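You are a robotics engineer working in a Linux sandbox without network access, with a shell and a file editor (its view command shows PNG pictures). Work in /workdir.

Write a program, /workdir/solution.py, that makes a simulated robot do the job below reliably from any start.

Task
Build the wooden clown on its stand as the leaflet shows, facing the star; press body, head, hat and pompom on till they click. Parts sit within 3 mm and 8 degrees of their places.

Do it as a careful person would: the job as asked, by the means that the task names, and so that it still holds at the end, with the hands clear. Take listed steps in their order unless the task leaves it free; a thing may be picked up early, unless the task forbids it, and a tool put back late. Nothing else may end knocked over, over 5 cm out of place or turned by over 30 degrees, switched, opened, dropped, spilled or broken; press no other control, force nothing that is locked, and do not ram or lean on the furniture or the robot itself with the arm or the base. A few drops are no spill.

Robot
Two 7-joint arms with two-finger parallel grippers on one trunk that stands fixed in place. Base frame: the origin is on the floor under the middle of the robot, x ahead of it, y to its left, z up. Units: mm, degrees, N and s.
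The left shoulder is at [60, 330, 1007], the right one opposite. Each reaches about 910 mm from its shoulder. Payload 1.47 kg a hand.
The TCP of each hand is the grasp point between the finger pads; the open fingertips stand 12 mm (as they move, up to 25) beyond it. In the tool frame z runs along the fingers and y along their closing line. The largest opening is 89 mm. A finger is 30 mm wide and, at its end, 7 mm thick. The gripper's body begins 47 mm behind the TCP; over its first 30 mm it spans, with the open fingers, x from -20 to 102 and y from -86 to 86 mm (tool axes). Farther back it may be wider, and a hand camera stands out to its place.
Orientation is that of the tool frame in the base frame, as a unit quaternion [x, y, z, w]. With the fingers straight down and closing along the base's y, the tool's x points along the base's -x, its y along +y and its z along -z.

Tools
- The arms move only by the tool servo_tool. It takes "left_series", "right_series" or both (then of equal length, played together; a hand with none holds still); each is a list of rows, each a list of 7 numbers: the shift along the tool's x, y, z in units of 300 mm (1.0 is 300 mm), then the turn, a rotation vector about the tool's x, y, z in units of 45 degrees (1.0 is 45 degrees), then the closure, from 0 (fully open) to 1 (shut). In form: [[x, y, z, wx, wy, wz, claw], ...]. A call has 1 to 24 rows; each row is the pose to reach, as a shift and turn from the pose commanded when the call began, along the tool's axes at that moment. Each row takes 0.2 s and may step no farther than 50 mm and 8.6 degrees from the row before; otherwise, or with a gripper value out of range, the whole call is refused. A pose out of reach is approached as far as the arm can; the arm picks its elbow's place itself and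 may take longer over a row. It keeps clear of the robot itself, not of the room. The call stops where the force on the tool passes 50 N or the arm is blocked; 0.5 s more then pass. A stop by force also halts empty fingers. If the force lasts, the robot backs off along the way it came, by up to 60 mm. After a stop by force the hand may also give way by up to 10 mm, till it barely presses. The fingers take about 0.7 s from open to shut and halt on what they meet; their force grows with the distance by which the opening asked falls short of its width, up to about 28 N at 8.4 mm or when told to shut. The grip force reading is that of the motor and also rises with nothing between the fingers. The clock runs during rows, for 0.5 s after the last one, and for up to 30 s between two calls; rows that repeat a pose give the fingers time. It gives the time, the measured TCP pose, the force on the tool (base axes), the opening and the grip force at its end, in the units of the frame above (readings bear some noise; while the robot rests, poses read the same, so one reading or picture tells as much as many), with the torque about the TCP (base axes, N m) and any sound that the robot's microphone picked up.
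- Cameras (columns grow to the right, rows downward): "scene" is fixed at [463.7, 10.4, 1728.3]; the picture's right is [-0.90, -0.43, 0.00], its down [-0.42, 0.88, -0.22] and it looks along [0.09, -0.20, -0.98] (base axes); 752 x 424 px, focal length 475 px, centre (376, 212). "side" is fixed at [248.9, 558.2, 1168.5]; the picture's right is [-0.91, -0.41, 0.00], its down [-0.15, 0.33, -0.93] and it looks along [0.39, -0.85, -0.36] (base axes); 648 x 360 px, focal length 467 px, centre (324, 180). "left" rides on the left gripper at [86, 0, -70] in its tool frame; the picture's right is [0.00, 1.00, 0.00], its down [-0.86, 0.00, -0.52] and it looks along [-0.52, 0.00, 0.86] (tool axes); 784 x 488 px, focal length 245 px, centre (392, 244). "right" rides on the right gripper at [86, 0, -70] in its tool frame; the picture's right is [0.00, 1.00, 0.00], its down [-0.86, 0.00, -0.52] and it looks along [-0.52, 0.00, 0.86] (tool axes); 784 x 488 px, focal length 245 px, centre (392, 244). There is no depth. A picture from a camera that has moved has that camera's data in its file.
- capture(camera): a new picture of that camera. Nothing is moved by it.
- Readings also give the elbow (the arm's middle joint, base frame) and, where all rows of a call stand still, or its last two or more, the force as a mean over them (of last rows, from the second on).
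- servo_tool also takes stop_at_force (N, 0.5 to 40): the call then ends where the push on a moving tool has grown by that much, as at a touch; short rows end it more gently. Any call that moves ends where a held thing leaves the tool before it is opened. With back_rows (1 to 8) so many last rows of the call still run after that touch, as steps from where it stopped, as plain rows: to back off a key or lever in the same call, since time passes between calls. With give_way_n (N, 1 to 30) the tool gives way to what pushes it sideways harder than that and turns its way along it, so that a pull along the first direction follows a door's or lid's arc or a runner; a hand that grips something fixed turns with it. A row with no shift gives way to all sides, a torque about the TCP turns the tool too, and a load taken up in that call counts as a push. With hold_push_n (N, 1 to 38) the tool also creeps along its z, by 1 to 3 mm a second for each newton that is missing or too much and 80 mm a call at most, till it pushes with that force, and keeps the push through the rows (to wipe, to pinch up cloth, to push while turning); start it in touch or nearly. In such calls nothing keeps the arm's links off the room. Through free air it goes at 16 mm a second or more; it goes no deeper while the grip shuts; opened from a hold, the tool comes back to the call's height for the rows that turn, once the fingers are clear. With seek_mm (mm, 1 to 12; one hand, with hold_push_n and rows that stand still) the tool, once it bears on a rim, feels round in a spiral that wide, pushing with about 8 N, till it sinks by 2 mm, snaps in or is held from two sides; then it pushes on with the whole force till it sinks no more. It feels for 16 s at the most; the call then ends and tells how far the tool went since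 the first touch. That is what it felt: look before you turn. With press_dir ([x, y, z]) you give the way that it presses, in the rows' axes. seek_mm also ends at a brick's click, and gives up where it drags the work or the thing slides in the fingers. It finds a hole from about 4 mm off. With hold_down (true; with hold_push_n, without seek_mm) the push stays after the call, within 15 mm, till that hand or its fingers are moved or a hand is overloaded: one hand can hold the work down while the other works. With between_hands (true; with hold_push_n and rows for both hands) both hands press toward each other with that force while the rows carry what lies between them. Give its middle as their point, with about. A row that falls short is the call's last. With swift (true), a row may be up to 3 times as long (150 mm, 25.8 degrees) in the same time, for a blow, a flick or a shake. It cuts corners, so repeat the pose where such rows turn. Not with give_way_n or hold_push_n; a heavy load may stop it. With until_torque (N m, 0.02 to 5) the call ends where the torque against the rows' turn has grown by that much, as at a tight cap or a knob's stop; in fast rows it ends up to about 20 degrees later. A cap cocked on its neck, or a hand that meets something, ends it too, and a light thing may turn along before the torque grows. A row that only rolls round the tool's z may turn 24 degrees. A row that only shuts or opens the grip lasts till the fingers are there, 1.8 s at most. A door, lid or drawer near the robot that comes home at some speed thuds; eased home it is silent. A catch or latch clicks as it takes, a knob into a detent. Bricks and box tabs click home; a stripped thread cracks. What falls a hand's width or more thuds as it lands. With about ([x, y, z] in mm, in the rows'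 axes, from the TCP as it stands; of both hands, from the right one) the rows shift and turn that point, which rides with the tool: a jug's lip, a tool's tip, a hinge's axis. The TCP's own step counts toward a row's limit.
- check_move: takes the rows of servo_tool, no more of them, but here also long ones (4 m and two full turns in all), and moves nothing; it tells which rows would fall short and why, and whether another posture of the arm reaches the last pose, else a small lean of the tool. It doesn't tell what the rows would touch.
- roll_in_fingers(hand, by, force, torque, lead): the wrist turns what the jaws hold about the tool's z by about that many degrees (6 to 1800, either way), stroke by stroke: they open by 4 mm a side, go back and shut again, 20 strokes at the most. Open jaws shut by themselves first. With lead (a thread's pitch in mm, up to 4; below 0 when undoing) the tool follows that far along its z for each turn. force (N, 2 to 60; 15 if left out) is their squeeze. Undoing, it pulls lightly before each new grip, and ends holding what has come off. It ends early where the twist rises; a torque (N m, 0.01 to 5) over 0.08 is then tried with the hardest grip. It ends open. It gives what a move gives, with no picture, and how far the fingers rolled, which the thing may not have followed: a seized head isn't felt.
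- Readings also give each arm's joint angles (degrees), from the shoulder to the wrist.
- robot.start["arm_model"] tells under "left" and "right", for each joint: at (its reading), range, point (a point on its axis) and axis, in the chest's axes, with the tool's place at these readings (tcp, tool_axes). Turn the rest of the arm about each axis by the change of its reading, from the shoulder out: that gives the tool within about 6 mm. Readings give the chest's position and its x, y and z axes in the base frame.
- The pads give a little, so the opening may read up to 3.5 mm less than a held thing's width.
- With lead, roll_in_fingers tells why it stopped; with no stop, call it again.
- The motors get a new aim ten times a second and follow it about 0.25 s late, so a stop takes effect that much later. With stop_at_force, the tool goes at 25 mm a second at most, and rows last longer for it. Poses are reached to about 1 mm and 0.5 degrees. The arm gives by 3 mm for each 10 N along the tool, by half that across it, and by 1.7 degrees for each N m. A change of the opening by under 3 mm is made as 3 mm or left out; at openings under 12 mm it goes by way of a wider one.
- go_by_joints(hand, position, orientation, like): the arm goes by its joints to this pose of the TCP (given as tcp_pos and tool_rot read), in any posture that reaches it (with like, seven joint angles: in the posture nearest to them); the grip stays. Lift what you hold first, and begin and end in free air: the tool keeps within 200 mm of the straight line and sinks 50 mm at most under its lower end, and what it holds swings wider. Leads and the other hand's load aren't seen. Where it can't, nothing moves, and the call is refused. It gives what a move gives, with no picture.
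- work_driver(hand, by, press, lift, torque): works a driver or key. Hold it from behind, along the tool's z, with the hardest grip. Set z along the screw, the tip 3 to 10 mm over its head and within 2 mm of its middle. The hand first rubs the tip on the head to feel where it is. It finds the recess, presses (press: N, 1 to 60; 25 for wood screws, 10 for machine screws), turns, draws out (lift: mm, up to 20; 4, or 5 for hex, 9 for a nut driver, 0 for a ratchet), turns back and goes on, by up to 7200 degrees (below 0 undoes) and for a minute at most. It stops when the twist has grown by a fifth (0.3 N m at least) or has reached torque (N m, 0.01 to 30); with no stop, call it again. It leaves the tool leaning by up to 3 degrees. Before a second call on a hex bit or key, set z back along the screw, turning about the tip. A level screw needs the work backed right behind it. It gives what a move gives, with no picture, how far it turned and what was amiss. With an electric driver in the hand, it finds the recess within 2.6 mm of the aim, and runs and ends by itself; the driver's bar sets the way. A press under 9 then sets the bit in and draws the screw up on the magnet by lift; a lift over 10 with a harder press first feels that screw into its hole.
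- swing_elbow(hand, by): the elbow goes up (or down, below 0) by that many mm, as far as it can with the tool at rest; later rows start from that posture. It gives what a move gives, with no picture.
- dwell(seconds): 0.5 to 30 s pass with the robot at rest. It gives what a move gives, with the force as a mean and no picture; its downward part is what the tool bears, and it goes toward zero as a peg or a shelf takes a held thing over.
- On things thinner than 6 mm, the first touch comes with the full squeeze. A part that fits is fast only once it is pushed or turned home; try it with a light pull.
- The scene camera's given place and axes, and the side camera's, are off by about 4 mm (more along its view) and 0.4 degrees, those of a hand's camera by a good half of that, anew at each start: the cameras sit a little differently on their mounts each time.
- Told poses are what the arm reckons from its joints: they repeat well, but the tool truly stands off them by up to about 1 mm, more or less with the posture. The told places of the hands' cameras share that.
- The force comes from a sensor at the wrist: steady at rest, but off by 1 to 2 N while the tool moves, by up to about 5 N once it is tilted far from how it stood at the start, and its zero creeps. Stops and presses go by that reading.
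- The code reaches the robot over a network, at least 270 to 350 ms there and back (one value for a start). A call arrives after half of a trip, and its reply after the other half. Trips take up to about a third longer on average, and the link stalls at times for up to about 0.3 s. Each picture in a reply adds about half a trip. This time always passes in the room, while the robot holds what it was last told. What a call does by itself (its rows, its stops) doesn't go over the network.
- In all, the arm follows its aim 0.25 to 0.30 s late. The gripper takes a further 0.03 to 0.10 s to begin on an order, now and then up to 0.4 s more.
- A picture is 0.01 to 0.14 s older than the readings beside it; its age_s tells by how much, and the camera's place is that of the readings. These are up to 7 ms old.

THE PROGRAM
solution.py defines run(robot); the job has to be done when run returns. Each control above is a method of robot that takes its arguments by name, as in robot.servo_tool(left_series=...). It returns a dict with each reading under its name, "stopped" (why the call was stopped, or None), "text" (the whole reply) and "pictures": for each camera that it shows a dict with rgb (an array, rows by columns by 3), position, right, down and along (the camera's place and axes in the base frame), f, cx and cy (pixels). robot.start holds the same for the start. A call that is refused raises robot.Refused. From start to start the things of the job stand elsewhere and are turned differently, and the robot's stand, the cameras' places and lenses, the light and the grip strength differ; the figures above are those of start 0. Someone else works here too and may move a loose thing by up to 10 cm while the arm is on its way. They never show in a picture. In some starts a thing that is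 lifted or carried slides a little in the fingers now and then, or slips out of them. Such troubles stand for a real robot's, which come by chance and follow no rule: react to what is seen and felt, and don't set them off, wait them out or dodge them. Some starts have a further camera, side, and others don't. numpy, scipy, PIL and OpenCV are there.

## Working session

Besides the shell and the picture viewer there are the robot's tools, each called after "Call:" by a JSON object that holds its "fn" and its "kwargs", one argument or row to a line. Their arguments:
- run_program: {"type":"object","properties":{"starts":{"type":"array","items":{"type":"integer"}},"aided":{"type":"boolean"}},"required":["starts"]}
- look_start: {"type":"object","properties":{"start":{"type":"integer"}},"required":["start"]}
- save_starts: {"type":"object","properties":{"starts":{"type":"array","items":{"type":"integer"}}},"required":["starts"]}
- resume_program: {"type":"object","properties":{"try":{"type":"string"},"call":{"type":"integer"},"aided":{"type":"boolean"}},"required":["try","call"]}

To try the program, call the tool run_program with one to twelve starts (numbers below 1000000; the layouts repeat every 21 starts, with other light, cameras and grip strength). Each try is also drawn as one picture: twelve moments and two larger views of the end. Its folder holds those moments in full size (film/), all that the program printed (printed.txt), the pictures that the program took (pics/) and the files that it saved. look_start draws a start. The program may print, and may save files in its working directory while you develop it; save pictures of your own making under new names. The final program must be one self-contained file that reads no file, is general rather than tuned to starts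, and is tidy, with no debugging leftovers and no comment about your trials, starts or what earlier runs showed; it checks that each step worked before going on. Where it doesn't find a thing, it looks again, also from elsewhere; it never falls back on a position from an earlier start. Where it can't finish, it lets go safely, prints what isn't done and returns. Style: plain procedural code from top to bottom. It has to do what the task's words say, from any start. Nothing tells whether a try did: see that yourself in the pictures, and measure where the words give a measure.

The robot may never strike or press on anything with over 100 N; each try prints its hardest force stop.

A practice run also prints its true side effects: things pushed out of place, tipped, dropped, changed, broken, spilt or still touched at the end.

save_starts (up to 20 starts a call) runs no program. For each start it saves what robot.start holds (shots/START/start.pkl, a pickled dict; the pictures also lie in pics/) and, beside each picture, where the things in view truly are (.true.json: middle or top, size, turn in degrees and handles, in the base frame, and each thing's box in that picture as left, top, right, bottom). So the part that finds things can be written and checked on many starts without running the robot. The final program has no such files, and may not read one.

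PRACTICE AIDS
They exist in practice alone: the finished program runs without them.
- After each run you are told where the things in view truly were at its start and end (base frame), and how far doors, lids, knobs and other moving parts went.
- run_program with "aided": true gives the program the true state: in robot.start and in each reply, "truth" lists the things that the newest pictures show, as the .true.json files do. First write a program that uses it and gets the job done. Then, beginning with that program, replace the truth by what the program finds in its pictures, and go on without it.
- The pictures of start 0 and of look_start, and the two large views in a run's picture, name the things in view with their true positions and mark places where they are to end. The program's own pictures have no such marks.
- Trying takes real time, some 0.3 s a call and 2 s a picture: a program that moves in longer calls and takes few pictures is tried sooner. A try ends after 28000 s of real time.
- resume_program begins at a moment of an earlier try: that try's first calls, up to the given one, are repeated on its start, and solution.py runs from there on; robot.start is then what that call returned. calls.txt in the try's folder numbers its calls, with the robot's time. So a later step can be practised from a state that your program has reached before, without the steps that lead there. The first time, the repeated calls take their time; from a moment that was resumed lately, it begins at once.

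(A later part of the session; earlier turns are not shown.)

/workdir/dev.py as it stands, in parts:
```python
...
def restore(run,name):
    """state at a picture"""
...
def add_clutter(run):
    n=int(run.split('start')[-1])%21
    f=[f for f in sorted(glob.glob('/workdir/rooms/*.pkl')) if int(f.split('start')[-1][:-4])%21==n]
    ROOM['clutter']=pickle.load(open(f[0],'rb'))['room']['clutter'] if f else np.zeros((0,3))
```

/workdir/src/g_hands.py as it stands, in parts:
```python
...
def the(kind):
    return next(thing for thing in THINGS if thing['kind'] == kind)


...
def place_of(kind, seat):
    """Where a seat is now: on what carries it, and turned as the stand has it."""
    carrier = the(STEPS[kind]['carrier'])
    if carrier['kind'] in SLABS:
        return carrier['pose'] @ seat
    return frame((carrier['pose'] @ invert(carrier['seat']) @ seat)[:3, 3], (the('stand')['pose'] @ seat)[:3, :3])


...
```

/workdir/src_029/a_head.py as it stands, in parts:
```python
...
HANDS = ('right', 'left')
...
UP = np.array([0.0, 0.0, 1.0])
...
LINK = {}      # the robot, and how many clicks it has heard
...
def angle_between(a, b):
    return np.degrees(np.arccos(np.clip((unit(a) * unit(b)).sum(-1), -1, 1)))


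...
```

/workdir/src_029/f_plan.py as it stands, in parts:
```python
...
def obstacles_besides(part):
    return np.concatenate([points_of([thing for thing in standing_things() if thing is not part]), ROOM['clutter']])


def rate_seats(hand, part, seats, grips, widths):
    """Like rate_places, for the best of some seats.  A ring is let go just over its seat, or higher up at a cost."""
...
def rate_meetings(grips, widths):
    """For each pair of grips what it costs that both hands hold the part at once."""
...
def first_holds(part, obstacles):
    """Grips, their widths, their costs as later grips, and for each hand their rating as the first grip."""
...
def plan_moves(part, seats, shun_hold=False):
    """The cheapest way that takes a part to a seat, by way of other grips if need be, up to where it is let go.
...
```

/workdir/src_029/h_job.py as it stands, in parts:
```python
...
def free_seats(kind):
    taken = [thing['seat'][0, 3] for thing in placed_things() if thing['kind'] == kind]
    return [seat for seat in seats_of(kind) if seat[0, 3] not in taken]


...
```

Call:
{"fn": "run_program", "kwargs": {
  "starts": [121,122,123,124,125,126,127,128,129,130,131,132]
}}

```text
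start 121: the program ran to its end; ended at 1836 s after 1084 calls; force stops 0; side effects: none; picture: runs/030_start121/film.png
truly, at the start (base frame, mm): doll stand middle [697.0, -9.0, 777.0], turned -94.0 degrees; clown shoe middle [540.0, 28.0, 747.0], turned -29.0 degrees; ankle frill middle [810.0, 207.0, 744.0], turned -77.0 degrees; striped leg bead middle [551.0, -54.0, 752.0], turned -32.0 degrees; clown arm middle [746.0, -33.0, 751.0], turned -92.0 degrees; clown shoe middle [734.0, -120.0, 747.0], turned -157.0 degrees; ankle frill middle [645.0, -347.0, 744.0], turned 74.0 degrees; striped leg bead middle [563.0, 206.0, 752.0], turned -29.0 degrees; clown arm middle [800.0, -183.0, 748.0], turned -21.0 degrees; neck ruff middle [767.0, -210.0, 744.0], turned 103.0 degrees; yarn hair ring middle [644.0, -246.0, 744.0], turned -81.0 degrees; wooden balloon middle [725.0, 117.0, 801.0], turned -90.0 degrees; clown body middle [758.0, -343.0, 759.0], turned -49.0 degrees; clown head middle [639.0, -107.0, 756.0], turned 50.0 degrees; clown hat middle [540.0, -123.0, 756.0], turned 13.0 degrees; pompom middle [574.0, -305.0, 748.0], turned 149.0 degrees
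truly, at the end (base frame, mm): doll stand middle [699.0, -10.0, 777.0], turned -94.0 degrees; clown shoe middle [690.0, 6.0, 760.0], turned -94.0 degrees; ankle frill middle [697.0, -25.0, 771.0], turned -15.0 degrees; striped leg bead middle [698.0, -25.0, 787.0], turned 119.0 degrees; clown arm middle [701.0, 28.0, 840.0], turned 87.0 degrees; clown shoe middle [688.0, -24.0, 760.0], turned -94.0 degrees; ankle frill middle [700.0, 5.0, 771.0], turned -179.0 degrees; striped leg bead middle [700.0, 5.0, 787.0], turned -39.0 degrees; clown arm middle [696.0, -47.0, 840.0], turned -94.0 degrees; neck ruff middle [698.0, -10.0, 857.0], turned 169.0 degrees; yarn hair ring middle [698.0, -10.0, 905.0], turned -3.0 degrees; wooden balloon middle [727.0, -51.0, 800.0], turned 25.0 degrees; clown body middle [699.0, -10.0, 837.0], turned -94.0 degrees; clown head middle [696.0, -10.0, 891.0], turned -94.0 degrees; clown hat middle [699.0, -10.0, 926.0], turned 131.0 degrees; pompom middle [699.0, -10.0, 943.0], turned -68.0 degrees
the shoe slipped out of the left hand
the frill slipped out of the left hand
the arm is not where it was
the right hand got no hold of the arm
the clown is built

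start 122: the program ran to its end; ended at 1957 s after 1100 calls; force stops 0; side effects: none; picture: runs/030_start122/film.png
truly, at the start (base frame, mm): doll stand middle [700.0, -45.0, 777.0], turned -90.0 degrees; clown shoe middle [610.0, -250.0, 747.0], turned -44.0 degrees; ankle frill middle [803.0, -79.0, 744.0], turned -38.0 degrees; striped leg bead middle [570.0, 214.0, 752.0], turned 0.0 degrees; clown arm middle [780.0, 76.0, 745.0], turned -27.0 degrees; clown shoe middle [648.0, -194.0, 747.0], turned -111.0 degrees; ankle frill middle [587.0, -82.0, 744.0], turned -11.0 degrees; striped leg bead middle [792.0, 4.0, 752.0], turned 10.0 degrees; clown arm middle [544.0, 4.0, 752.0], turned -138.0 degrees; neck ruff middle [533.0, -169.0, 744.0], turned -109.0 degrees; yarn hair ring middle [748.0, -162.0, 744.0], turned 138.0 degrees; wooden balloon middle [725.0, 117.0, 801.0], turned -90.0 degrees; clown body middle [589.0, -341.0, 759.0], turned 6.0 degrees; clown head middle [686.0, -332.0, 756.0], turned -136.0 degrees; clown hat middle [517.0, -243.0, 756.0], turned -70.0 degrees; pompom middle [727.0, 55.0, 748.0], turned -21.0 degrees
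truly, at the end (base frame, mm): doll stand middle [694.0, -50.0, 777.0], turned -89.0 degrees; clown shoe middle [684.0, -65.0, 760.0], turned -89.0 degrees; ankle frill middle [694.0, -65.0, 771.0], turned 2.0 degrees; striped leg bead middle [694.0, -35.0, 787.0], turned 9.0 degrees; clown arm middle [695.0, -87.0, 840.0], turned -87.0 degrees; clown shoe middle [683.0, -35.0, 760.0], turned -90.0 degrees; ankle frill middle [694.0, -35.0, 771.0], turned 103.0 degrees; striped leg bead middle [694.0, -65.0, 787.0], turned 31.0 degrees; clown arm middle [694.0, -12.0, 840.0], turned 91.0 degrees; neck ruff middle [693.0, -50.0, 857.0], turned 51.0 degrees; yarn hair ring middle [693.0, -50.0, 905.0], turned 96.0 degrees; wooden balloon middle [720.0, -95.0, 800.0], turned 26.0 degrees; clown body middle [694.0, -50.0, 837.0], turned -89.0 degrees; clown head middle [691.0, -50.0, 891.0], turned -90.0 degrees; clown hat middle [694.0, -50.0, 926.0], turned 33.0 degrees; pompom middle [694.0, -50.0, 944.0], turned 78.0 degrees
the shoe is not where it was
the head has slid in the fingers
the clown is built

start 123: the program ran to its end; ended at 1692 s after 984 calls; force stops 0; side effects: none; picture: runs/030_start123/film.png
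truly, at the start (base frame, mm): doll stand middle [672.0, -6.0, 777.0], turned -96.0 degrees; clown shoe middle [704.0, -259.0, 747.0], turned 84.0 degrees; ankle frill middle [529.0, -69.0, 744.0], turned 40.0 degrees; striped leg bead middle [582.0, -52.0, 752.0], turned 17.0 degrees; clown arm middle [648.0, 221.0, 745.0], turned 169.0 degrees; clown shoe middle [793.0, 151.0, 747.0], turned 73.0 degrees; ankle frill middle [757.0, -61.0, 744.0], turned 99.0 degrees; striped leg bead middle [665.0, -117.0, 752.0], turned -91.0 degrees; clown arm middle [759.0, -4.0, 745.0], turned -18.0 degrees; neck ruff middle [570.0, -140.0, 744.0], turned 11.0 degrees; yarn hair ring middle [760.0, -144.0, 744.0], turned -125.0 degrees; wooden balloon middle [725.0, 117.0, 801.0], turned -90.0 degrees; clown body middle [607.0, -223.0, 759.0], turned 94.0 degrees; clown head middle [674.0, -381.0, 756.0], turned -157.0 degrees; clown hat middle [615.0, -332.0, 756.0], turned 68.0 degrees; pompom middle [540.0, 13.0, 748.0], turned -135.0 degrees
truly, at the end (base frame, mm): doll stand middle [673.0, -9.0, 777.0], turned -97.0 degrees; clown shoe middle [661.0, -23.0, 760.0], turned -96.0 degrees; ankle frill middle [675.0, 6.0, 771.0], turned 180.0 degrees; striped leg bead middle [675.0, 6.0, 787.0], turned 86.0 degrees; clown arm middle [678.0, 29.0, 840.0], turned 82.0 degrees; clown shoe middle [665.0, 7.0, 760.0], turned -97.0 degrees; ankle frill middle [671.0, -23.0, 771.0], turned 48.0 degrees; striped leg bead middle [672.0, -23.0, 787.0], turned 43.0 degrees; clown arm middle [668.0, -46.0, 840.0], turned -98.0 degrees; neck ruff middle [673.0, -9.0, 857.0], turned -17.0 degrees; yarn hair ring middle [673.0, -8.0, 905.0], turned -130.0 degrees; wooden balloon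 middle [696.0, -50.0, 800.0], turned 26.0 degrees; clown body middle [673.0, -9.0, 837.0], turned -97.0 degrees; clown head middle [670.0, -8.0, 891.0], turned -97.0 degrees; clown hat middle [673.0, -8.0, 926.0], turned -124.0 degrees; pompom middle [673.0, -8.0, 943.0], turned 155.0 degrees
the bead is not where it was
the clown is built

start 124: the program ran to its end; ended at 2005 s after 1103 calls; force stops 0; side effects: none; picture: runs/030_start124/film.png
truly, at the start (base frame, mm): doll stand middle [756.0, 7.0, 777.0], turned 45.0 degrees; clown shoe middle [667.0, -113.0, 747.0], turned -119.0 degrees; ankle frill middle [645.0, -61.0, 744.0], turned -110.0 degrees; striped leg bead middle [603.0, -11.0, 752.0], turned -124.0 degrees; clown arm middle [844.0, 162.0, 751.0], turned 102.0 degrees; clown shoe middle [631.0, -176.0, 747.0], turned -101.0 degrees; ankle frill middle [532.0, 47.0, 744.0], turned -51.0 degrees; striped leg bead middle [567.0, 181.0, 752.0], turned 113.0 degrees; clown arm middle [524.0, -235.0, 745.0], turned -51.0 degrees; neck ruff middle [585.0, -78.0, 744.0], turned 92.0 degrees; yarn hair ring middle [742.0, -211.0, 744.0], turned -34.0 degrees; wooden balloon middle [725.0, 117.0, 801.0], turned -90.0 degrees; clown body middle [688.0, -367.0, 759.0], turned 127.0 degrees; clown head middle [644.0, -238.0, 756.0], turned 52.0 degrees; clown hat middle [740.0, -140.0, 756.0], turned 129.0 degrees; pompom middle [551.0, -13.0, 748.0], turned -109.0 degrees
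truly, at the end (base frame, mm): doll stand middle [756.0, 5.0, 777.0], turned 45.0 degrees; clown shoe middle [753.0, -13.0, 760.0], turned 44.0 degrees; ankle frill middle [746.0, -5.0, 771.0], turned -145.0 degrees; striped leg bead middle [745.0, -5.0, 787.0], turned -16.0 degrees; clown arm middle [783.0, 32.0, 840.0], turned 43.0 degrees; clown shoe middle [773.0, 8.0, 760.0], turned 40.0 degrees; ankle frill middle [767.0, 16.0, 771.0], turned 28.0 degrees; striped leg bead middle [767.0, 15.0, 787.0], turned 101.0 degrees; clown arm middle [730.0, -21.0, 840.0], turned -134.0 degrees; neck ruff middle [756.0, 5.0, 857.0], turned 83.0 degrees; yarn hair ring middle [756.0, 5.0, 905.0], turned 71.0 degrees; wooden balloon middle [771.0, 56.0, 800.0], turned -149.0 degrees; clown body middle [756.0, 5.0, 837.0], turned 44.0 degrees; clown head middle [758.0, 3.0, 891.0], turned 44.0 degrees; clown hat middle [756.0, 6.0, 926.0], turned 151.0 degrees; pompom middle [757.0, 6.0, 943.0], turned 151.0 degrees
the clown is built

start 125: the program ran to its end; ended at 2007 s after 1125 calls; force stops 0; side effects: none; picture: runs/030_start125/film.png
truly, at the start (base frame, mm): doll stand middle [703.0, -6.0, 777.0], turned -180.0 degrees; clown shoe middle [692.0, -290.0, 747.0], turned 58.0 degrees; ankle frill middle [613.0, -188.0, 744.0], turned 169.0 degrees; striped leg bead middle [682.0, 182.0, 752.0], turned 55.0 degrees; clown arm middle [605.0, 187.0, 745.0], turned 75.0 degrees; clown shoe middle [646.0, -366.0, 747.0], turned -6.0 degrees; ankle frill middle [678.0, -100.0, 744.0], turned 98.0 degrees; striped leg bead middle [804.0, 134.0, 752.0], turned -25.0 degrees; clown arm middle [790.0, 33.0, 750.0], turned -28.0 degrees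; neck ruff middle [558.0, 28.0, 744.0], turned 19.0 degrees; yarn hair ring middle [740.0, -118.0, 744.0], turned -171.0 degrees; wooden balloon middle [725.0, 117.0, 801.0], turned -90.0 degrees; clown body middle [580.0, -67.0, 759.0], turned -147.0 degrees; clown head middle [762.0, -182.0, 756.0], turned 32.0 degrees; clown hat middle [583.0, -279.0, 756.0], turned 169.0 degrees; pompom middle [663.0, -164.0, 748.0], turned 103.0 degrees
truly, at the end (base frame, mm): doll stand middle [702.0, -7.0, 777.0], turned 180.0 degrees; clown shoe middle [687.0, 4.0, 760.0], turned -178.0 degrees; ankle frill middle [717.0, -6.0, 771.0], turned 97.0 degrees; striped leg bead middle [687.0, -6.0, 787.0], turned 37.0 degrees; clown arm middle [665.0, -6.0, 840.0], turned 178.0 degrees; clown shoe middle [717.0, 3.0, 760.0], turned 178.0 degrees; ankle frill middle [687.0, -6.0, 771.0], turned 3.0 degrees; striped leg bead middle [718.0, -6.0, 787.0], turned -161.0 degrees; clown arm middle [740.0, -7.0, 840.0], turned 0.0 degrees; neck ruff middle [702.0, -6.0, 857.0], turned 28.0 degrees; yarn hair ring middle [702.0, -6.0, 905.0], turned 118.0 degrees; wooden balloon middle [660.0, -34.0, 800.0], turned -15.0 degrees; clown body middle [702.0, -7.0, 837.0], turned 180.0 degrees; clown head middle [702.0, -4.0, 891.0], turned 180.0 degrees; clown hat middle [702.0, -7.0, 926.0], turned -80.0 degrees; pompom middle [702.0, -7.0, 943.0], turned 70.0 degrees
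the shoe is not where it was
the bead slipped out of the left hand
the clown is built

start 126: the program ran to its end; ended at 1729 s after 1005 calls; force stops 0; side effects: none; picture: runs/030_start126/film.png
truly, at the start (base frame, mm): doll stand middle [660.0, -175.0, 777.0], turned -168.0 degrees; clown shoe middle [775.0, -90.0, 747.0], turned 135.0 degrees; ankle frill middle [559.0, -165.0, 744.0], turned 176.0 degrees; striped leg bead middle [650.0, 77.0, 752.0], turned -154.0 degrees; clown arm middle [504.0, -75.0, 745.0], turned -81.0 degrees; clown shoe middle [739.0, -407.0, 747.0], turned 143.0 degrees; ankle frill middle [565.0, -252.0, 744.0], turned 79.0 degrees; striped leg bead middle [513.0, -242.0, 752.0], turned -79.0 degrees; clown arm middle [568.0, 100.0, 745.0], turned 151.0 degrees; neck ruff middle [546.0, -413.0, 744.0], turned -92.0 degrees; yarn hair ring middle [740.0, -287.0, 744.0], turned -79.0 degrees; wooden balloon middle [725.0, 17.0, 801.0], turned -90.0 degrees; clown body middle [677.0, -62.0, 759.0], turned 81.0 degrees; clown head middle [631.0, -269.0, 756.0], turned 119.0 degrees; clown hat middle [541.0, -330.0, 756.0], turned 13.0 degrees; pompom middle [663.0, -442.0, 748.0], turned -4.0 degrees
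truly, at the end (base frame, mm): doll stand middle [653.0, -174.0, 777.0], turned -168.0 degrees; clown shoe middle [636.0, -167.0, 760.0], turned -168.0 degrees; ankle frill middle [638.0, -176.0, 771.0], turned 36.0 degrees; striped leg bead middle [668.0, -171.0, 787.0], turned 144.0 degrees; clown arm middle [616.0, -182.0, 840.0], turned -167.0 degrees; clown shoe middle [666.0, -161.0, 760.0], turned -167.0 degrees; ankle frill middle [668.0, -170.0, 771.0], turned 28.0 degrees; striped leg bead middle [639.0, -177.0, 787.0], turned 27.0 degrees; clown arm middle [689.0, -165.0, 840.0], turned 16.0 degrees; neck ruff middle [653.0, -173.0, 857.0], turned -3.0 degrees; yarn hair ring middle [653.0, -173.0, 905.0], turned -144.0 degrees; wooden balloon middle [621.0, -206.0, 800.0], turned -34.0 degrees; clown body middle [653.0, -174.0, 837.0], turned -168.0 degrees; clown head middle [652.0, -171.0, 891.0], turned -167.0 degrees; clown hat middle [653.0, -173.0, 926.0], turned 60.0 degrees; pompom middle [653.0, -173.0, 943.0], turned 141.0 degrees
the arm has slid in the fingers
the arm slipped out of the right hand
the clown is built

start 127: the program ran to its end; ended at 1738 s after 983 calls; force stops 0; side effects: none; picture: runs/030_start127/film.png
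truly, at the start (base frame, mm): doll stand middle [677.0, -168.0, 777.0], turned -107.0 degrees; clown shoe middle [760.0, -48.0, 747.0], turned -97.0 degrees; ankle frill middle [784.0, -197.0, 744.0], turned 35.0 degrees; striped leg bead middle [535.0, -209.0, 752.0], turned 138.0 degrees; clown arm middle [537.0, -249.0, 752.0], turned -148.0 degrees; clown shoe middle [581.0, -70.0, 747.0], turned 67.0 degrees; ankle frill middle [698.0, -68.0, 744.0], turned 155.0 degrees; striped leg bead middle [561.0, 91.0, 752.0], turned -44.0 degrees; clown arm middle [676.0, -383.0, 750.0], turned -13.0 degrees; neck ruff middle [534.0, -343.0, 744.0], turned 154.0 degrees; yarn hair ring middle [777.0, -475.0, 744.0], turned -125.0 degrees; wooden balloon middle [725.0, 17.0, 801.0], turned -90.0 degrees; clown body middle [672.0, -472.0, 759.0], turned 106.0 degrees; clown head middle [775.0, -343.0, 756.0], turned -22.0 degrees; clown hat middle [605.0, -387.0, 756.0], turned 151.0 degrees; pompom middle [654.0, -292.0, 748.0], turned 61.0 degrees
truly, at the end (base frame, mm): doll stand middle [680.0, -172.0, 777.0], turned -106.0 degrees; clown shoe middle [675.0, -154.0, 760.0], turned -105.0 degrees; ankle frill middle [685.0, -157.0, 771.0], turned 49.0 degrees; striped leg bead middle [677.0, -186.0, 787.0], turned 96.0 degrees; clown arm middle [670.0, -208.0, 840.0], turned -106.0 degrees; clown shoe middle [667.0, -183.0, 760.0], turned -106.0 degrees; ankle frill middle [676.0, -186.0, 771.0], turned 137.0 degrees; striped leg bead middle [685.0, -157.0, 787.0], turned 107.0 degrees; clown arm middle [691.0, -135.0, 840.0], turned 73.0 degrees; neck ruff middle [680.0, -172.0, 857.0], turned -90.0 degrees; yarn hair ring middle [681.0, -171.0, 905.0],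 turned 34.0 degrees; wooden balloon middle [693.0, -218.0, 800.0], turned 56.0 degrees; clown body middle [680.0, -172.0, 837.0], turned -105.0 degrees; clown head middle [678.0, -171.0, 891.0], turned -106.0 degrees; clown hat middle [681.0, -171.0, 926.0], turned 105.0 degrees; pompom middle [681.0, -171.0, 943.0], turned 99.0 degrees
the right hand got no hold of the shoe
the right hand got no hold of the frill
the clown is built

start 128: the program ran to its end; ended at 1758 s after 1005 calls; force stops 0; side effects: none; picture: runs/030_start128/film.png
truly, at the start (base frame, mm): doll stand middle [680.0, -122.0, 777.0], turned -96.0 degrees; clown shoe middle [568.0, 151.0, 747.0], turned 13.0 degrees; ankle frill middle [528.0, -79.0, 744.0], turned 133.0 degrees; striped leg bead middle [815.0, 58.0, 752.0], turned -47.0 degrees; clown arm middle [615.0, -28.0, 750.0], turned 7.0 degrees; clown shoe middle [545.0, -156.0, 747.0], turned -36.0 degrees; ankle frill middle [582.0, -44.0, 744.0], turned 42.0 degrees; striped leg bead middle [682.0, -5.0, 752.0], turned -60.0 degrees; clown arm middle [726.0, -37.0, 750.0], turned -46.0 degrees; neck ruff middle [578.0, -306.0, 744.0], turned -85.0 degrees; yarn hair ring middle [585.0, -232.0, 744.0], turned -106.0 degrees; wooden balloon middle [725.0, 67.0, 801.0], turned -90.0 degrees; clown body middle [758.0, -255.0, 759.0], turned 90.0 degrees; clown head middle [713.0, -326.0, 756.0], turned 66.0 degrees; clown hat middle [548.0, -388.0, 756.0], turned 32.0 degrees; pompom middle [648.0, 124.0, 748.0], turned 103.0 degrees
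truly, at the end (base frame, mm): doll stand middle [680.0, -121.0, 777.0], turned -96.0 degrees; clown shoe middle [668.0, -134.0, 760.0], turned -99.0 degrees; ankle frill middle [682.0, -106.0, 771.0], turned -117.0 degrees; striped leg bead middle [681.0, -106.0, 787.0], turned -175.0 degrees; clown arm middle [675.0, -158.0, 840.0], turned -96.0 degrees; clown shoe middle [671.0, -105.0, 760.0], turned -97.0 degrees; ankle frill middle [678.0, -135.0, 771.0], turned 126.0 degrees; striped leg bead middle [678.0, -136.0, 787.0], turned -85.0 degrees; clown arm middle [683.0, -83.0, 840.0], turned 84.0 degrees; neck ruff middle [679.0, -121.0, 857.0], turned -122.0 degrees; yarn hair ring middle [680.0, -121.0, 905.0], turned -147.0 degrees; wooden balloon middle [702.0, -162.0, 800.0], turned 21.0 degrees; clown body middle [680.0, -121.0, 837.0], turned -97.0 degrees; clown head middle [677.0, -120.0, 891.0], turned -96.0 degrees; clown hat middle [680.0, -121.0, 926.0], turned -23.0 degrees; pompom middle [680.0, -121.0, 943.0], turned 49.0 degrees
the right hand got no hold of the bead
the clown is built

start 129: the program ran to its end; ended at 1789 s after 1046 calls; force stops 0; side effects: none; picture: runs/030_start129/film.png
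truly, at the start (base frame, mm): doll stand middle [700.0, -95.0, 777.0], turned -90.0 degrees; clown shoe middle [631.0, -101.0, 747.0], turned 0.0 degrees; ankle frill middle [499.0, -104.0, 744.0], turned 89.0 degrees; striped leg bead middle [550.0, -195.0, 752.0], turned 173.0 degrees; clown arm middle [573.0, 175.0, 745.0], turned 116.0 degrees; clown shoe middle [777.0, 5.0, 747.0], turned 13.0 degrees; ankle frill middle [790.0, -111.0, 744.0], turned 124.0 degrees; striped leg bead middle [698.0, -230.0, 752.0], turned 25.0 degrees; clown arm middle [610.0, 106.0, 747.0], turned -3.0 degrees; neck ruff middle [688.0, -403.0, 744.0], turned -39.0 degrees; yarn hair ring middle [759.0, -294.0, 744.0], turned -136.0 degrees; wooden balloon middle [725.0, 67.0, 801.0], turned -90.0 degrees; clown body middle [571.0, -117.0, 759.0], turned 178.0 degrees; clown head middle [776.0, -229.0, 756.0], turned -41.0 degrees; clown hat middle [616.0, -296.0, 756.0], turned -162.0 degrees; pompom middle [764.0, -372.0, 748.0], turned 48.0 degrees
truly, at the end (base frame, mm): doll stand middle [710.0, -68.0, 777.0], turned -90.0 degrees; clown shoe middle [700.0, -83.0, 760.0], turned -90.0 degrees; ankle frill middle [710.0, -83.0, 771.0], turned -137.0 degrees; striped leg bead middle [710.0, -83.0, 787.0], turned 157.0 degrees; clown arm middle [710.0, -30.0, 840.0], turned 88.0 degrees; clown shoe middle [700.0, -53.0, 760.0], turned -91.0 degrees; ankle frill middle [711.0, -53.0, 771.0], turned -178.0 degrees; striped leg bead middle [710.0, -53.0, 787.0], turned 77.0 degrees; clown arm middle [710.0, -105.0, 840.0], turned -89.0 degrees; neck ruff middle [710.0, -68.0, 857.0], turned 101.0 degrees; yarn hair ring middle [710.0, -67.0, 905.0], turned -84.0 degrees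; wooden balloon middle [738.0, -106.0, 800.0], turned 21.0 degrees; clown body middle [710.0, -68.0, 837.0], turned -90.0 degrees; clown head middle [707.0, -68.0, 891.0], turned -90.0 degrees; clown hat middle [711.0, -67.0, 926.0], turned -27.0 degrees; pompom middle [711.0, -67.0, 943.0], turned 148.0 degrees
the stand is not where it was
the right hand got no hold of the arm
the head has slid in the fingers
the clown is built

start 130: the program ran to its end; ended at 1912 s after 1075 calls; force stops 0; side effects: none; picture: runs/030_start130/film.png
truly, at the start (base frame, mm): doll stand middle [698.0, -105.0, 777.0], turned 173.0 degrees; clown shoe middle [524.0, 100.0, 747.0], turned 141.0 degrees; ankle frill middle [537.0, -43.0, 744.0], turned -142.0 degrees; striped leg bead middle [692.0, 136.0, 752.0], turned -63.0 degrees; clown arm middle [759.0, 50.0, 750.0], turned -176.0 degrees; clown shoe middle [829.0, -401.0, 747.0], turned 166.0 degrees; ankle frill middle [581.0, -315.0, 744.0], turned 121.0 degrees; striped leg bead middle [569.0, 165.0, 752.0], turned 154.0 degrees; clown arm middle [636.0, -38.0, 750.0], turned 73.0 degrees; neck ruff middle [539.0, -379.0, 744.0], turned -173.0 degrees; yarn hair ring middle [551.0, -180.0, 744.0], turned 29.0 degrees; wooden balloon middle [725.0, 67.0, 801.0], turned -90.0 degrees; clown body middle [674.0, -209.0, 759.0], turned 86.0 degrees; clown head middle [765.0, -288.0, 756.0], turned -108.0 degrees; clown hat middle [658.0, -382.0, 756.0], turned -40.0 degrees; pompom middle [796.0, -59.0, 748.0], turned 101.0 degrees
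truly, at the end (base frame, mm): doll stand middle [696.0, -108.0, 777.0], turned 172.0 degrees; clown shoe middle [712.0, -100.0, 760.0], turned 171.0 degrees; ankle frill middle [711.0, -110.0, 771.0], turned 179.0 degrees; striped leg bead middle [682.0, -106.0, 787.0], turned -58.0 degrees; clown arm middle [659.0, -102.0, 840.0], turned 170.0 degrees; clown shoe middle [682.0, -96.0, 760.0], turned 172.0 degrees; ankle frill middle [682.0, -106.0, 771.0], turned 173.0 degrees; striped leg bead middle [711.0, -110.0, 787.0], turned 136.0 degrees; clown arm middle [734.0, -114.0, 840.0], turned -10.0 degrees; neck ruff middle [696.0, -107.0, 857.0], turned -108.0 degrees; yarn hair ring middle [696.0, -108.0, 905.0], turned 31.0 degrees; wooden balloon middle [649.0, -126.0, 800.0], turned -38.0 degrees; clown body middle [696.0, -108.0, 837.0], turned 172.0 degrees; clown head middle [697.0, -105.0, 891.0], turned 172.0 degrees; clown hat middle [696.0, -108.0, 926.0], turned 170.0 degrees; pompom middle [697.0, -108.0, 943.0], turned 178.0 degrees
the shoe has slid in the fingers
the bead slipped out of the right hand
the stand is not where it was
the balloon has slid in the fingers
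the clown is built

start 131: the program ran to its end; ended at 1973 s after 1088 calls; force stops 0; side effects: none; picture: runs/030_start131/film.png
truly, at the start (base frame, mm): doll stand middle [669.0, -18.0, 777.0], turned -80.0 degrees; clown shoe middle [545.0, -324.0, 747.0], turned 89.0 degrees; ankle frill middle [781.0, -59.0, 744.0], turned -60.0 degrees; striped leg bead middle [673.0, 180.0, 752.0], turned -120.0 degrees; clown arm middle [569.0, 57.0, 750.0], turned 125.0 degrees; clown shoe middle [797.0, -199.0, 747.0], turned 175.0 degrees; ankle frill middle [743.0, -185.0, 744.0], turned 81.0 degrees; striped leg bead middle [576.0, 176.0, 752.0], turned 77.0 degrees; clown arm middle [774.0, 105.0, 745.0], turned 171.0 degrees; neck ruff middle [613.0, -143.0, 744.0], turned 21.0 degrees; yarn hair ring middle [566.0, -216.0, 744.0], turned -176.0 degrees; wooden balloon middle [725.0, 117.0, 801.0], turned -90.0 degrees; clown body middle [643.0, -296.0, 759.0], turned -94.0 degrees; clown head middle [750.0, -292.0, 756.0], turned -152.0 degrees; clown hat middle [765.0, -110.0, 756.0], turned -74.0 degrees; pompom middle [588.0, 53.0, 748.0], turned 108.0 degrees
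truly, at the end (base frame, mm): doll stand middle [672.0, -18.0, 777.0], turned -79.0 degrees; clown shoe middle [659.0, -6.0, 760.0], turned -80.0 degrees; ankle frill middle [669.0, -3.0, 771.0], turned 85.0 degrees; striped leg bead middle [675.0, -32.0, 787.0], turned -86.0 degrees; clown arm middle [678.0, -55.0, 840.0], turned -82.0 degrees; clown shoe middle [665.0, -34.0, 760.0], turned -80.0 degrees; ankle frill middle [675.0, -34.0, 771.0], turned 164.0 degrees; striped leg bead middle [670.0, -3.0, 787.0], turned 132.0 degrees; clown arm middle [665.0, 19.0, 840.0], turned 100.0 degrees; neck ruff middle [671.0, -18.0, 857.0], turned 141.0 degrees; yarn hair ring middle [672.0, -17.0, 905.0], turned -72.0 degrees; wooden balloon middle [710.0, -58.0, 800.0], turned 23.0 degrees; clown body middle [672.0, -18.0, 837.0], turned -79.0 degrees; clown head middle [669.0, -18.0, 891.0], turned -80.0 degrees; clown hat middle [672.0, -17.0, 926.0], turned -65.0 degrees; pompom middle [673.0, -17.0, 943.0], turned 105.0 degrees
the body is not where it was
the right hand got no hold of the arm
the head slipped out of the right hand
the balloon has slid in the fingers
the clown is built

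start 132: the program ran to its end; ended at 2610 s after 1297 calls; force stops 0; side effects: none; picture: runs/030_start132/film.png
truly, at the start (base frame, mm): doll stand middle [726.0, -87.0, 777.0], turned -112.0 degrees; clown shoe middle [730.0, 54.0, 747.0], turned -53.0 degrees; ankle frill middle [539.0, 210.0, 744.0], turned -160.0 degrees; striped leg bead middle [622.0, 188.0, 752.0], turned 95.0 degrees; clown arm middle [551.0, 17.0, 751.0], turned -8.0 degrees; clown shoe middle [792.0, 56.0, 747.0], turned -134.0 degrees; ankle frill middle [599.0, -30.0, 744.0], turned -104.0 degrees; striped leg bead middle [769.0, -213.0, 752.0], turned -173.0 degrees; clown arm middle [566.0, -17.0, 752.0], turned 114.0 degrees; neck ruff middle [584.0, -174.0, 744.0], turned -121.0 degrees; yarn hair ring middle [620.0, -385.0, 744.0], turned -45.0 degrees; wooden balloon middle [725.0, 117.0, 801.0], turned -90.0 degrees; clown body middle [717.0, -344.0, 759.0], turned 173.0 degrees; clown head middle [555.0, -270.0, 756.0], turned 72.0 degrees; clown hat middle [657.0, -219.0, 756.0], turned 1.0 degrees; pompom middle [674.0, 47.0, 748.0], turned -152.0 degrees
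truly, at the end (base frame, mm): doll stand middle [724.0, -89.0, 777.0], turned -112.0 degrees; clown shoe middle [721.0, -71.0, 760.0], turned -113.0 degrees; ankle frill middle [719.0, -103.0, 771.0], turned 139.0 degrees; striped leg bead middle [730.0, -75.0, 787.0], turned 102.0 degrees; clown arm middle [710.0, -124.0, 840.0], turned -112.0 degrees; clown shoe middle [709.0, -99.0, 760.0], turned -111.0 degrees; ankle frill middle [730.0, -75.0, 771.0], turned -130.0 degrees; striped leg bead middle [718.0, -103.0, 787.0], turned 156.0 degrees; clown arm middle [738.0, -54.0, 840.0], turned 69.0 degrees; neck ruff middle [724.0, -89.0, 857.0], turned 25.0 degrees; yarn hair ring middle [723.0, -89.0, 905.0], turned 45.0 degrees; wooden balloon middle [725.0, 117.0, 801.0], turned -90.0 degrees; clown body middle [724.0, -89.0, 837.0], turned -112.0 degrees; clown head middle [721.0, -88.0, 891.0], turned -113.0 degrees; clown hat middle [557.0, -172.0, 749.0], turned 148.0 degrees; pompom middle [674.0, 47.0, 748.0], turned -152.0 degrees
the right hand got no hold of the shoe
the right hand got no hold of the shoe
the frill slipped out of the right hand
the body has slid in the fingers
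the ruff slipped out of the left hand
the head has slid in the fingers
the head has slid in the fingers
the head has slid in the fingers
the hat slipped out of the right hand
not done: the balloon is not mounted
not done: the pompom is not mounted
not done: the hat is not mounted
the clown is not finished
```

```bash
cd /workdir && cp -r src src_030 && grep -n "hat slipped" runs/030_start132/log.txt; awk '/hat slipped/{f=1} f' runs/030_start132/log.txt | grep -v "\] hop\|\] glide" | cut -c1-260 | head -90; grep -B12 "hat slipped" runs/030_start132/log.txt | cut -c1-220
```

```text
1643:[1687|294] SETBACK the hat slipped out of the right hand
[1687|294] SETBACK the hat slipped out of the right hand
[1691|295] watch right no. 0 cost 3.4 range 105 slope 19 azimuth -32
[1691|295] picture p223 right hat mount
[1691|295] route right by [0, np.int32(21), np.int32(1)] of 41 tries 0 room 20
[1698|295] watch right no. 0 cost 5.0 range 105 slope 49 azimuth 105
[1698|295] picture p224 right hat mount
[1698|296] route right by [0, np.int32(26), np.int32(1)] of 47 tries 4 room 20
[1704|296] watch right no. 0 cost 6.5 range 105 slope 70 azimuth 21
[1704|296] picture p225 right hat mount
[1704|297]   candidate hat [ 641.1 -206.2  749.9] tilt 0 score 0.73 support 0.21
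[1704|297]   candidate hat [ 641.3 -207.2  749.9] tilt 0 score 0.78 support 0.18
[1704|297]   candidate hat [ 641.3 -207.4  749.9] tilt 0 score 0.78 support 0.19
[1704|297]   candidate hat [ 641.7 -207.8  749.8] tilt 0 score 0.75 support 0.20
[1704|297]   candidate hat [ 492.5 -146.6  749.8] tilt 0 score 0.32 support 0.08
[1704|297]   candidate hat [482.  -82.3 749.8] tilt 0 score 0.30 support 0.08
[1704|297]   candidate hat [ 485.1 -107.8  749.8] tilt 0 score 0.32 support 0.09
[1704|297]   candidate hat [488.5 -57.9 749.8] tilt 0 score 0.29 support 0.07
[1704|297]   candidate hat [ 485.9 -163.4  749.8] tilt 0 score 0.29 support 0.06
[1704|297]   candidate hat [ 490.5 -282.4  749.8] tilt 0 score 0.23 support 0.06
[1704|299]   candidate hat [ 641.8 -208.5  753.6] tilt 117 score 1.65 support 0.85
[1704|299]   candidate hat [ 498.2 -282.6  757.8] tilt 89 score 0.64 support 0.12
[1704|299] found again hat [ 641.8 -208.5  753.6] score 1.65 
[1704|299] route right by [0, np.int32(24), np.int32(1)] of 49 tries 0 room 20
[1717|299] watch right no. 0 cost 3.9 range 105 slope 57 azimuth -39
[1717|300] picture p226 right hat mount
[1717|300] route right by [0, np.int32(41), np.int32(1)] of 55 tries 5 room 20
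[1724|300] watch right no. 0 cost 4.2 range 105 slope 52 azimuth 60
[1724|300] picture p227 right hat mount
[1724|301]   candidate hat [ 639.7 -206.2  757.1] tilt 21 score 0.80 support 0.16
[1724|301]   candidate hat [ 641.8 -208.1  753.3] tilt 116 score 1.66 support 0.94
[1724|301]   candidate hat [ 638.6 -207.5  756.4] tilt 100 score 0.95 support 0.35
[1724|301]   candidate hat [ 642.7 -207.3  754.2] tilt 23 score 0.76 support 0.17
[1724|301] inspected hat score 1.66 
[1724|322] == hat pick right tilt 34 width 29.0
[1724|323] route right by [0, np.int32(72), np.int32(1)] of 134 tries 0 room 20
[1755|323] picture p228 right hat pick
[1755|323] still there? hat support 0.85 of 151 moved [ 0.1  0.  -0. ] [ 0.1 -0.  -0.1] 
[1763|323] gripped hat opening 28.9 of 29.0
[1765|323] picture p229 right hat pick
[1765|323]   rival score 1.42 support 0.89 against 1.42 0.89 
[1765|323]   rival score 1.40 support 0.88 against 1.42 0.89 
[1765|323] hold hat 1 support 0.89 of 202 score 1.42 shift [ 0.4 -0.   0.2] turn [ 0.  -0.2  0. ]    
[1792|336] route right by [0, np.int32(7), np.int32(1)] of 43 tries 4 room 20
[1796|336] watch right no. 0 cost 3.3 range 105 slope 23 azimuth 11
[1796|336] picture p230 right hat pick
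[1801|337] watch right no. 0 cost 4.9 range 105 slope 59 azimuth 107
[1801|337] picture p231 right hat pick
[1801|337] route right by [0, np.int32(7), np.int32(1)] of 48 tries 8 room 20
[1806|337] watch right no. 0 cost 5.7 range 105 slope 34 azimuth -148
[1806|337] picture p232 right hat pick
[1806|339]   candidate hat [592.1 -86.8 749.9] tilt 0 score 0.64 support 0.23
[1806|339]   candidate hat [592.3 -86.7 749.9] tilt 0 score 0.66 support 0.22
[1806|339]   candidate hat [485.2  65.9 749.8] tilt 0 score 0.26 support 0.07
[1806|339]   candidate hat [486.   28.3 749.8] tilt 0 score 0.26 support 0.06
[1806|339]   candidate hat [484.5  19.5 749.8] tilt 0 score 0.26 support 0.07
[1806|339]   candidate hat [ 484.5 -115.9  749.8] tilt 0 score 0.25 support 0.07
[1806|339]   candidate hat [483.8 -14.9 749.8] tilt 0 score 0.26 support 0.07
[1806|339]   candidate hat [488.2 -88.2 749.8] tilt 0 score 0.21 support 0.07
[1806|341]   candidate hat [590.7 -91.2 753.1] tilt 116 score 1.63 support 0.91
[1806|341] found again hat [590.7 -91.2 753.1] score 1.63 
[1815|341] watch right no. 0 cost 3.5 range 110 slope 57 azimuth -18
[1815|341] picture p233 right hat pick
[1815|341] route right by [0, np.int32(30), np.int32(1)] of 49 tries 1 room 20
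[1823|341] watch right no. 0 cost 3.8 range 105 slope 53 azimuth 71
[1823|342] picture p234 right hat pick
[1823|343]   candidate hat [591.5 -88.5 754.5] tilt 8 score 0.90 support 0.20
[1823|343]   candidate hat [590.1 -89.3 755.4] tilt 10 score 0.88 support 0.19
[1823|343]   candidate hat [590.4 -91.3 753.2] tilt 117 score 1.50 support 0.90
[1823|343]   candidate hat [591.8 -89.3 756. ] tilt 16 score 0.88 support 0.22
[1823|343] inspected hat score 1.53 
[1823|367] == hat pick right tilt 33 width 29.0
[1823|367] route right by [0, np.int32(143), np.int32(1)] of 149 tries 3 room 20
[1856|367] picture p235 right hat pick
[1856|367] still there? hat support 0.85 of 151 moved [ 0.3  0.3 -0. ] [-0.3 -0.2 -0.9] 
[1862|367] gripped hat opening 29.3 of 29.0
[1864|367] picture p236 right hat pick
[1864|367]   rival score 1.48 support 0.89 against 1.48 0.89 
[1864|367]   rival score 1.47 support 0.90 against 1.48 0.89 
[1864|367] hold hat 1 support 0.89 of 202 score 1.48 shift [ 0.6 -0.   0.3] turn [ 0.  -0.4  0. ]    
[1879|380] route right by [0, np.int32(108), np.int32(1)] of 184 tries 0 room 20
[1896|380] route right by [0, np.int32(3), np.int32(1)] of 43 tries 0 room 20
[1901|380] watch right no. 0 cost 3.0 range 105 slope 26 azimuth -30
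[1901|380] picture p237 right hat pick
[1901|380] route right by [0, np.int32(27), np.int32(1)] of 39 tries 0 room 20
[1907|380] watch right no. 0 cost 4.8 range 105 slope 43 azimuth 89
[1907|380] picture p238 right hat pick
[1912|381] watch right no. 0 cost 5.3 range 105 slope 43 azimuth -164
[1912|381] picture p239 right hat pick
[1912|382]   candidate hat [ 632.8 -209.   749.9] tilt 0 score 0.71 support 0.23
[1912|382]   candidate hat [ 632.9 -209.   749.9] tilt 0 score 0.67 support 0.23
[1675|293] glide right [ 652.8 -212.3  769.9] err [-0.4  0.5  0.5] F [-1.4  1.7  0.6] w 52.8 
[1677|293] glide right [ 652.8 -212.3  769.7] err [ 0.   0.  -0.2] F [-1.4  1.7  0.6] w 28.3 
[1677|293] gripped hat opening 28.3 of 29.0
[1679|293] glide right [ 652.7 -212.4  805. ] err [-0.1 -0.1  0.3] F [-1.3  1.5  0.5] w 28.3 
[1679|293] picture p222 right hat pick
[1679|293]   rival score 0.88 support 0.75 against 0.91 0.75 
[1679|293]   rival score 0.88 support 0.75 against 0.91 0.75 
[1679|293] hold hat 1 support 0.75 of 295 score 0.91 shift [ 1.  -0.  -0.8] turn [ 0.  -0.2  0. ]    
[1679|293] == hat mount right tilt 45 width 29.0
[1681|293] glide right [ 645.4 -214.   804.6] err [ 0.9  0.3 -0. ] F [-1.5  1.4  0.4] w 28.3 
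[1681|294] route right by [0, np.int32(149), np.int32(76), np.int32(155), np.int32(1)] of 168 tries 40 room 20
[1684|294] hop right [ 646.6 -190.1  863.2] q [ 16.  23.  -1. 110. -13.  33.  38.] dq [  5.   1.  -5.   4. -12.  -6.  21.] stopped (right hand): the held thing left the tool; the commanded pose is now the measured one
[1687|294] SETBACK the hat slipped out of the right hand
```

View /workdir/runs/030_start132/film.png

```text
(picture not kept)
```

```bash
cd /workdir && cat > /tmp/s.py <<'EOF'
import sys; sys.path.insert(0,'/workdir')
from dev import *
run='030_start132'
restore(run,'p228'); add_clutter(run); LINK['time']=0
part=the('hat'); print(part['pose'])
seats=[place_of('hat',s) for s in free_seats('hat')]
grips,widths,slight,picks=first_holds(part,obstacles_besides(part))
print(len(grips))
pitch=angle_between(grips[:,:3,2],-UP).round()
for h in HANDS:
    m=rate_seats(h,part,seats,grips,widths)[0]
    for p in np.unique(pitch):
        s=pitch==p
        print(h,p,s.sum(),'pick',picks[h][0][s].min().round(1),'mount',m[s].min().round(1),'both',(picks[h][0]+m)[s].min().round(1))
M=rate_meetings(grips,widths); print(np.isfinite(M).sum())
for p in np.unique(pitch): print(p,[ (q,M[pitch==p][:,pitch==q].min().round(1)) for q in np.unique(pitch) if np.isfinite(M[pitch==p][:,pitch==q].min())])
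print(plan_moves(part,seats))
EOF
./py /tmp/s.py; grep -n "hat" src/b_shapes*.py
```

```text
[[  -0.68   -0.33    0.66  635.32]
 [  -0.73    0.3    -0.61 -202.15]
 [   0.     -0.9    -0.44  757.63]
 [   0.      0.      0.      1.  ]]
192
right 0.0 8 pick inf mount inf both inf
right 15.0 16 pick inf mount 2.0 both inf
right 30.0 16 pick inf mount 2.1 both inf
right 45.0 16 pick inf mount 2.2 both inf
right 60.0 16 pick inf mount 2.2 both inf
right 75.0 16 pick inf mount 2.3 both inf
right 90.0 16 pick 0.9 mount 2.1 both inf
right 105.0 16 pick 1.0 mount inf both inf
right 120.0 16 pick 1.2 mount inf both inf
right 135.0 16 pick 0.9 mount inf both inf
right 150.0 16 pick 0.8 mount inf both inf
right 165.0 16 pick 1.1 mount inf both inf
right 180.0 8 pick 1.2 mount inf both inf
left 0.0 8 pick inf mount inf both inf
left 15.0 16 pick inf mount inf both inf
left 30.0 16 pick inf mount 2.1 both inf
left 45.0 16 pick inf mount 2.3 both inf
left 60.0 16 pick inf mount 2.2 both inf
left 75.0 16 pick inf mount 2.3 both inf
left 90.0 16 pick inf mount 2.2 both inf
left 105.0 16 pick inf mount inf both inf
left 120.0 16 pick inf mount inf both inf
left 135.0 16 pick 1.0 mount inf both inf
left 150.0 16 pick 0.8 mount inf both inf
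left 165.0 16 pick 1.1 mount inf both inf
left 180.0 8 pick 2.3 mount inf both inf
0
0.0 []
15.0 []
30.0 []
45.0 []
60.0 []
75.0 []
90.0 []
105.0 []
120.0 []
135.0 []
150.0 []
165.0 []
180.0 []
[{'action': 'pick', 'hand': 'right', 'grip': array([[  0.  ,   1.  ,   0.  ,   0.  ],
       [ -0.87,   0.  ,   0.5 ,  -9.74],
       [  0.5 ,   0.  ,   0.87, -10.37],
       [  0.  ,   0.  ,   0.  ,   1.  ]]), 'width': np.float64(29.0), 'place': array([[  -0.68,   -0.33,    0.66,  635.32],
       [  -0.73,    0.3 ,   -0.61, -202.15],
       [   0.  ,   -0.9 ,   -0.44,  757.63],
       [   0.  ,    0.  ,    0.  ,    1.  ]]), 'posture': array([ 31.43,  33.69, -13.49, 111.83, -51.28,  29.3 , 108.11])}]
src/b_shapes.py:7:# What is firm in the pleated and the fuzzy parts, as (radius, height) rings.
src/b_shapes.py:10:SPINS = dict(arm=(WOOD, frame(8 * UP, turn('Y', 90))),      # nearly round parts: the colour of the marks that show
src/b_shapes.py:61:    """Blue and yellow stripes that meet at some of the rings."""
src/b_shapes2.py:38:        hat=bands([(14.5, 0), (14.6, 3), (14.5, 7.6), (12.2, 12.4), (10.2, 16.7), (7.8, 21.4), (5.6, 25.9)],
```

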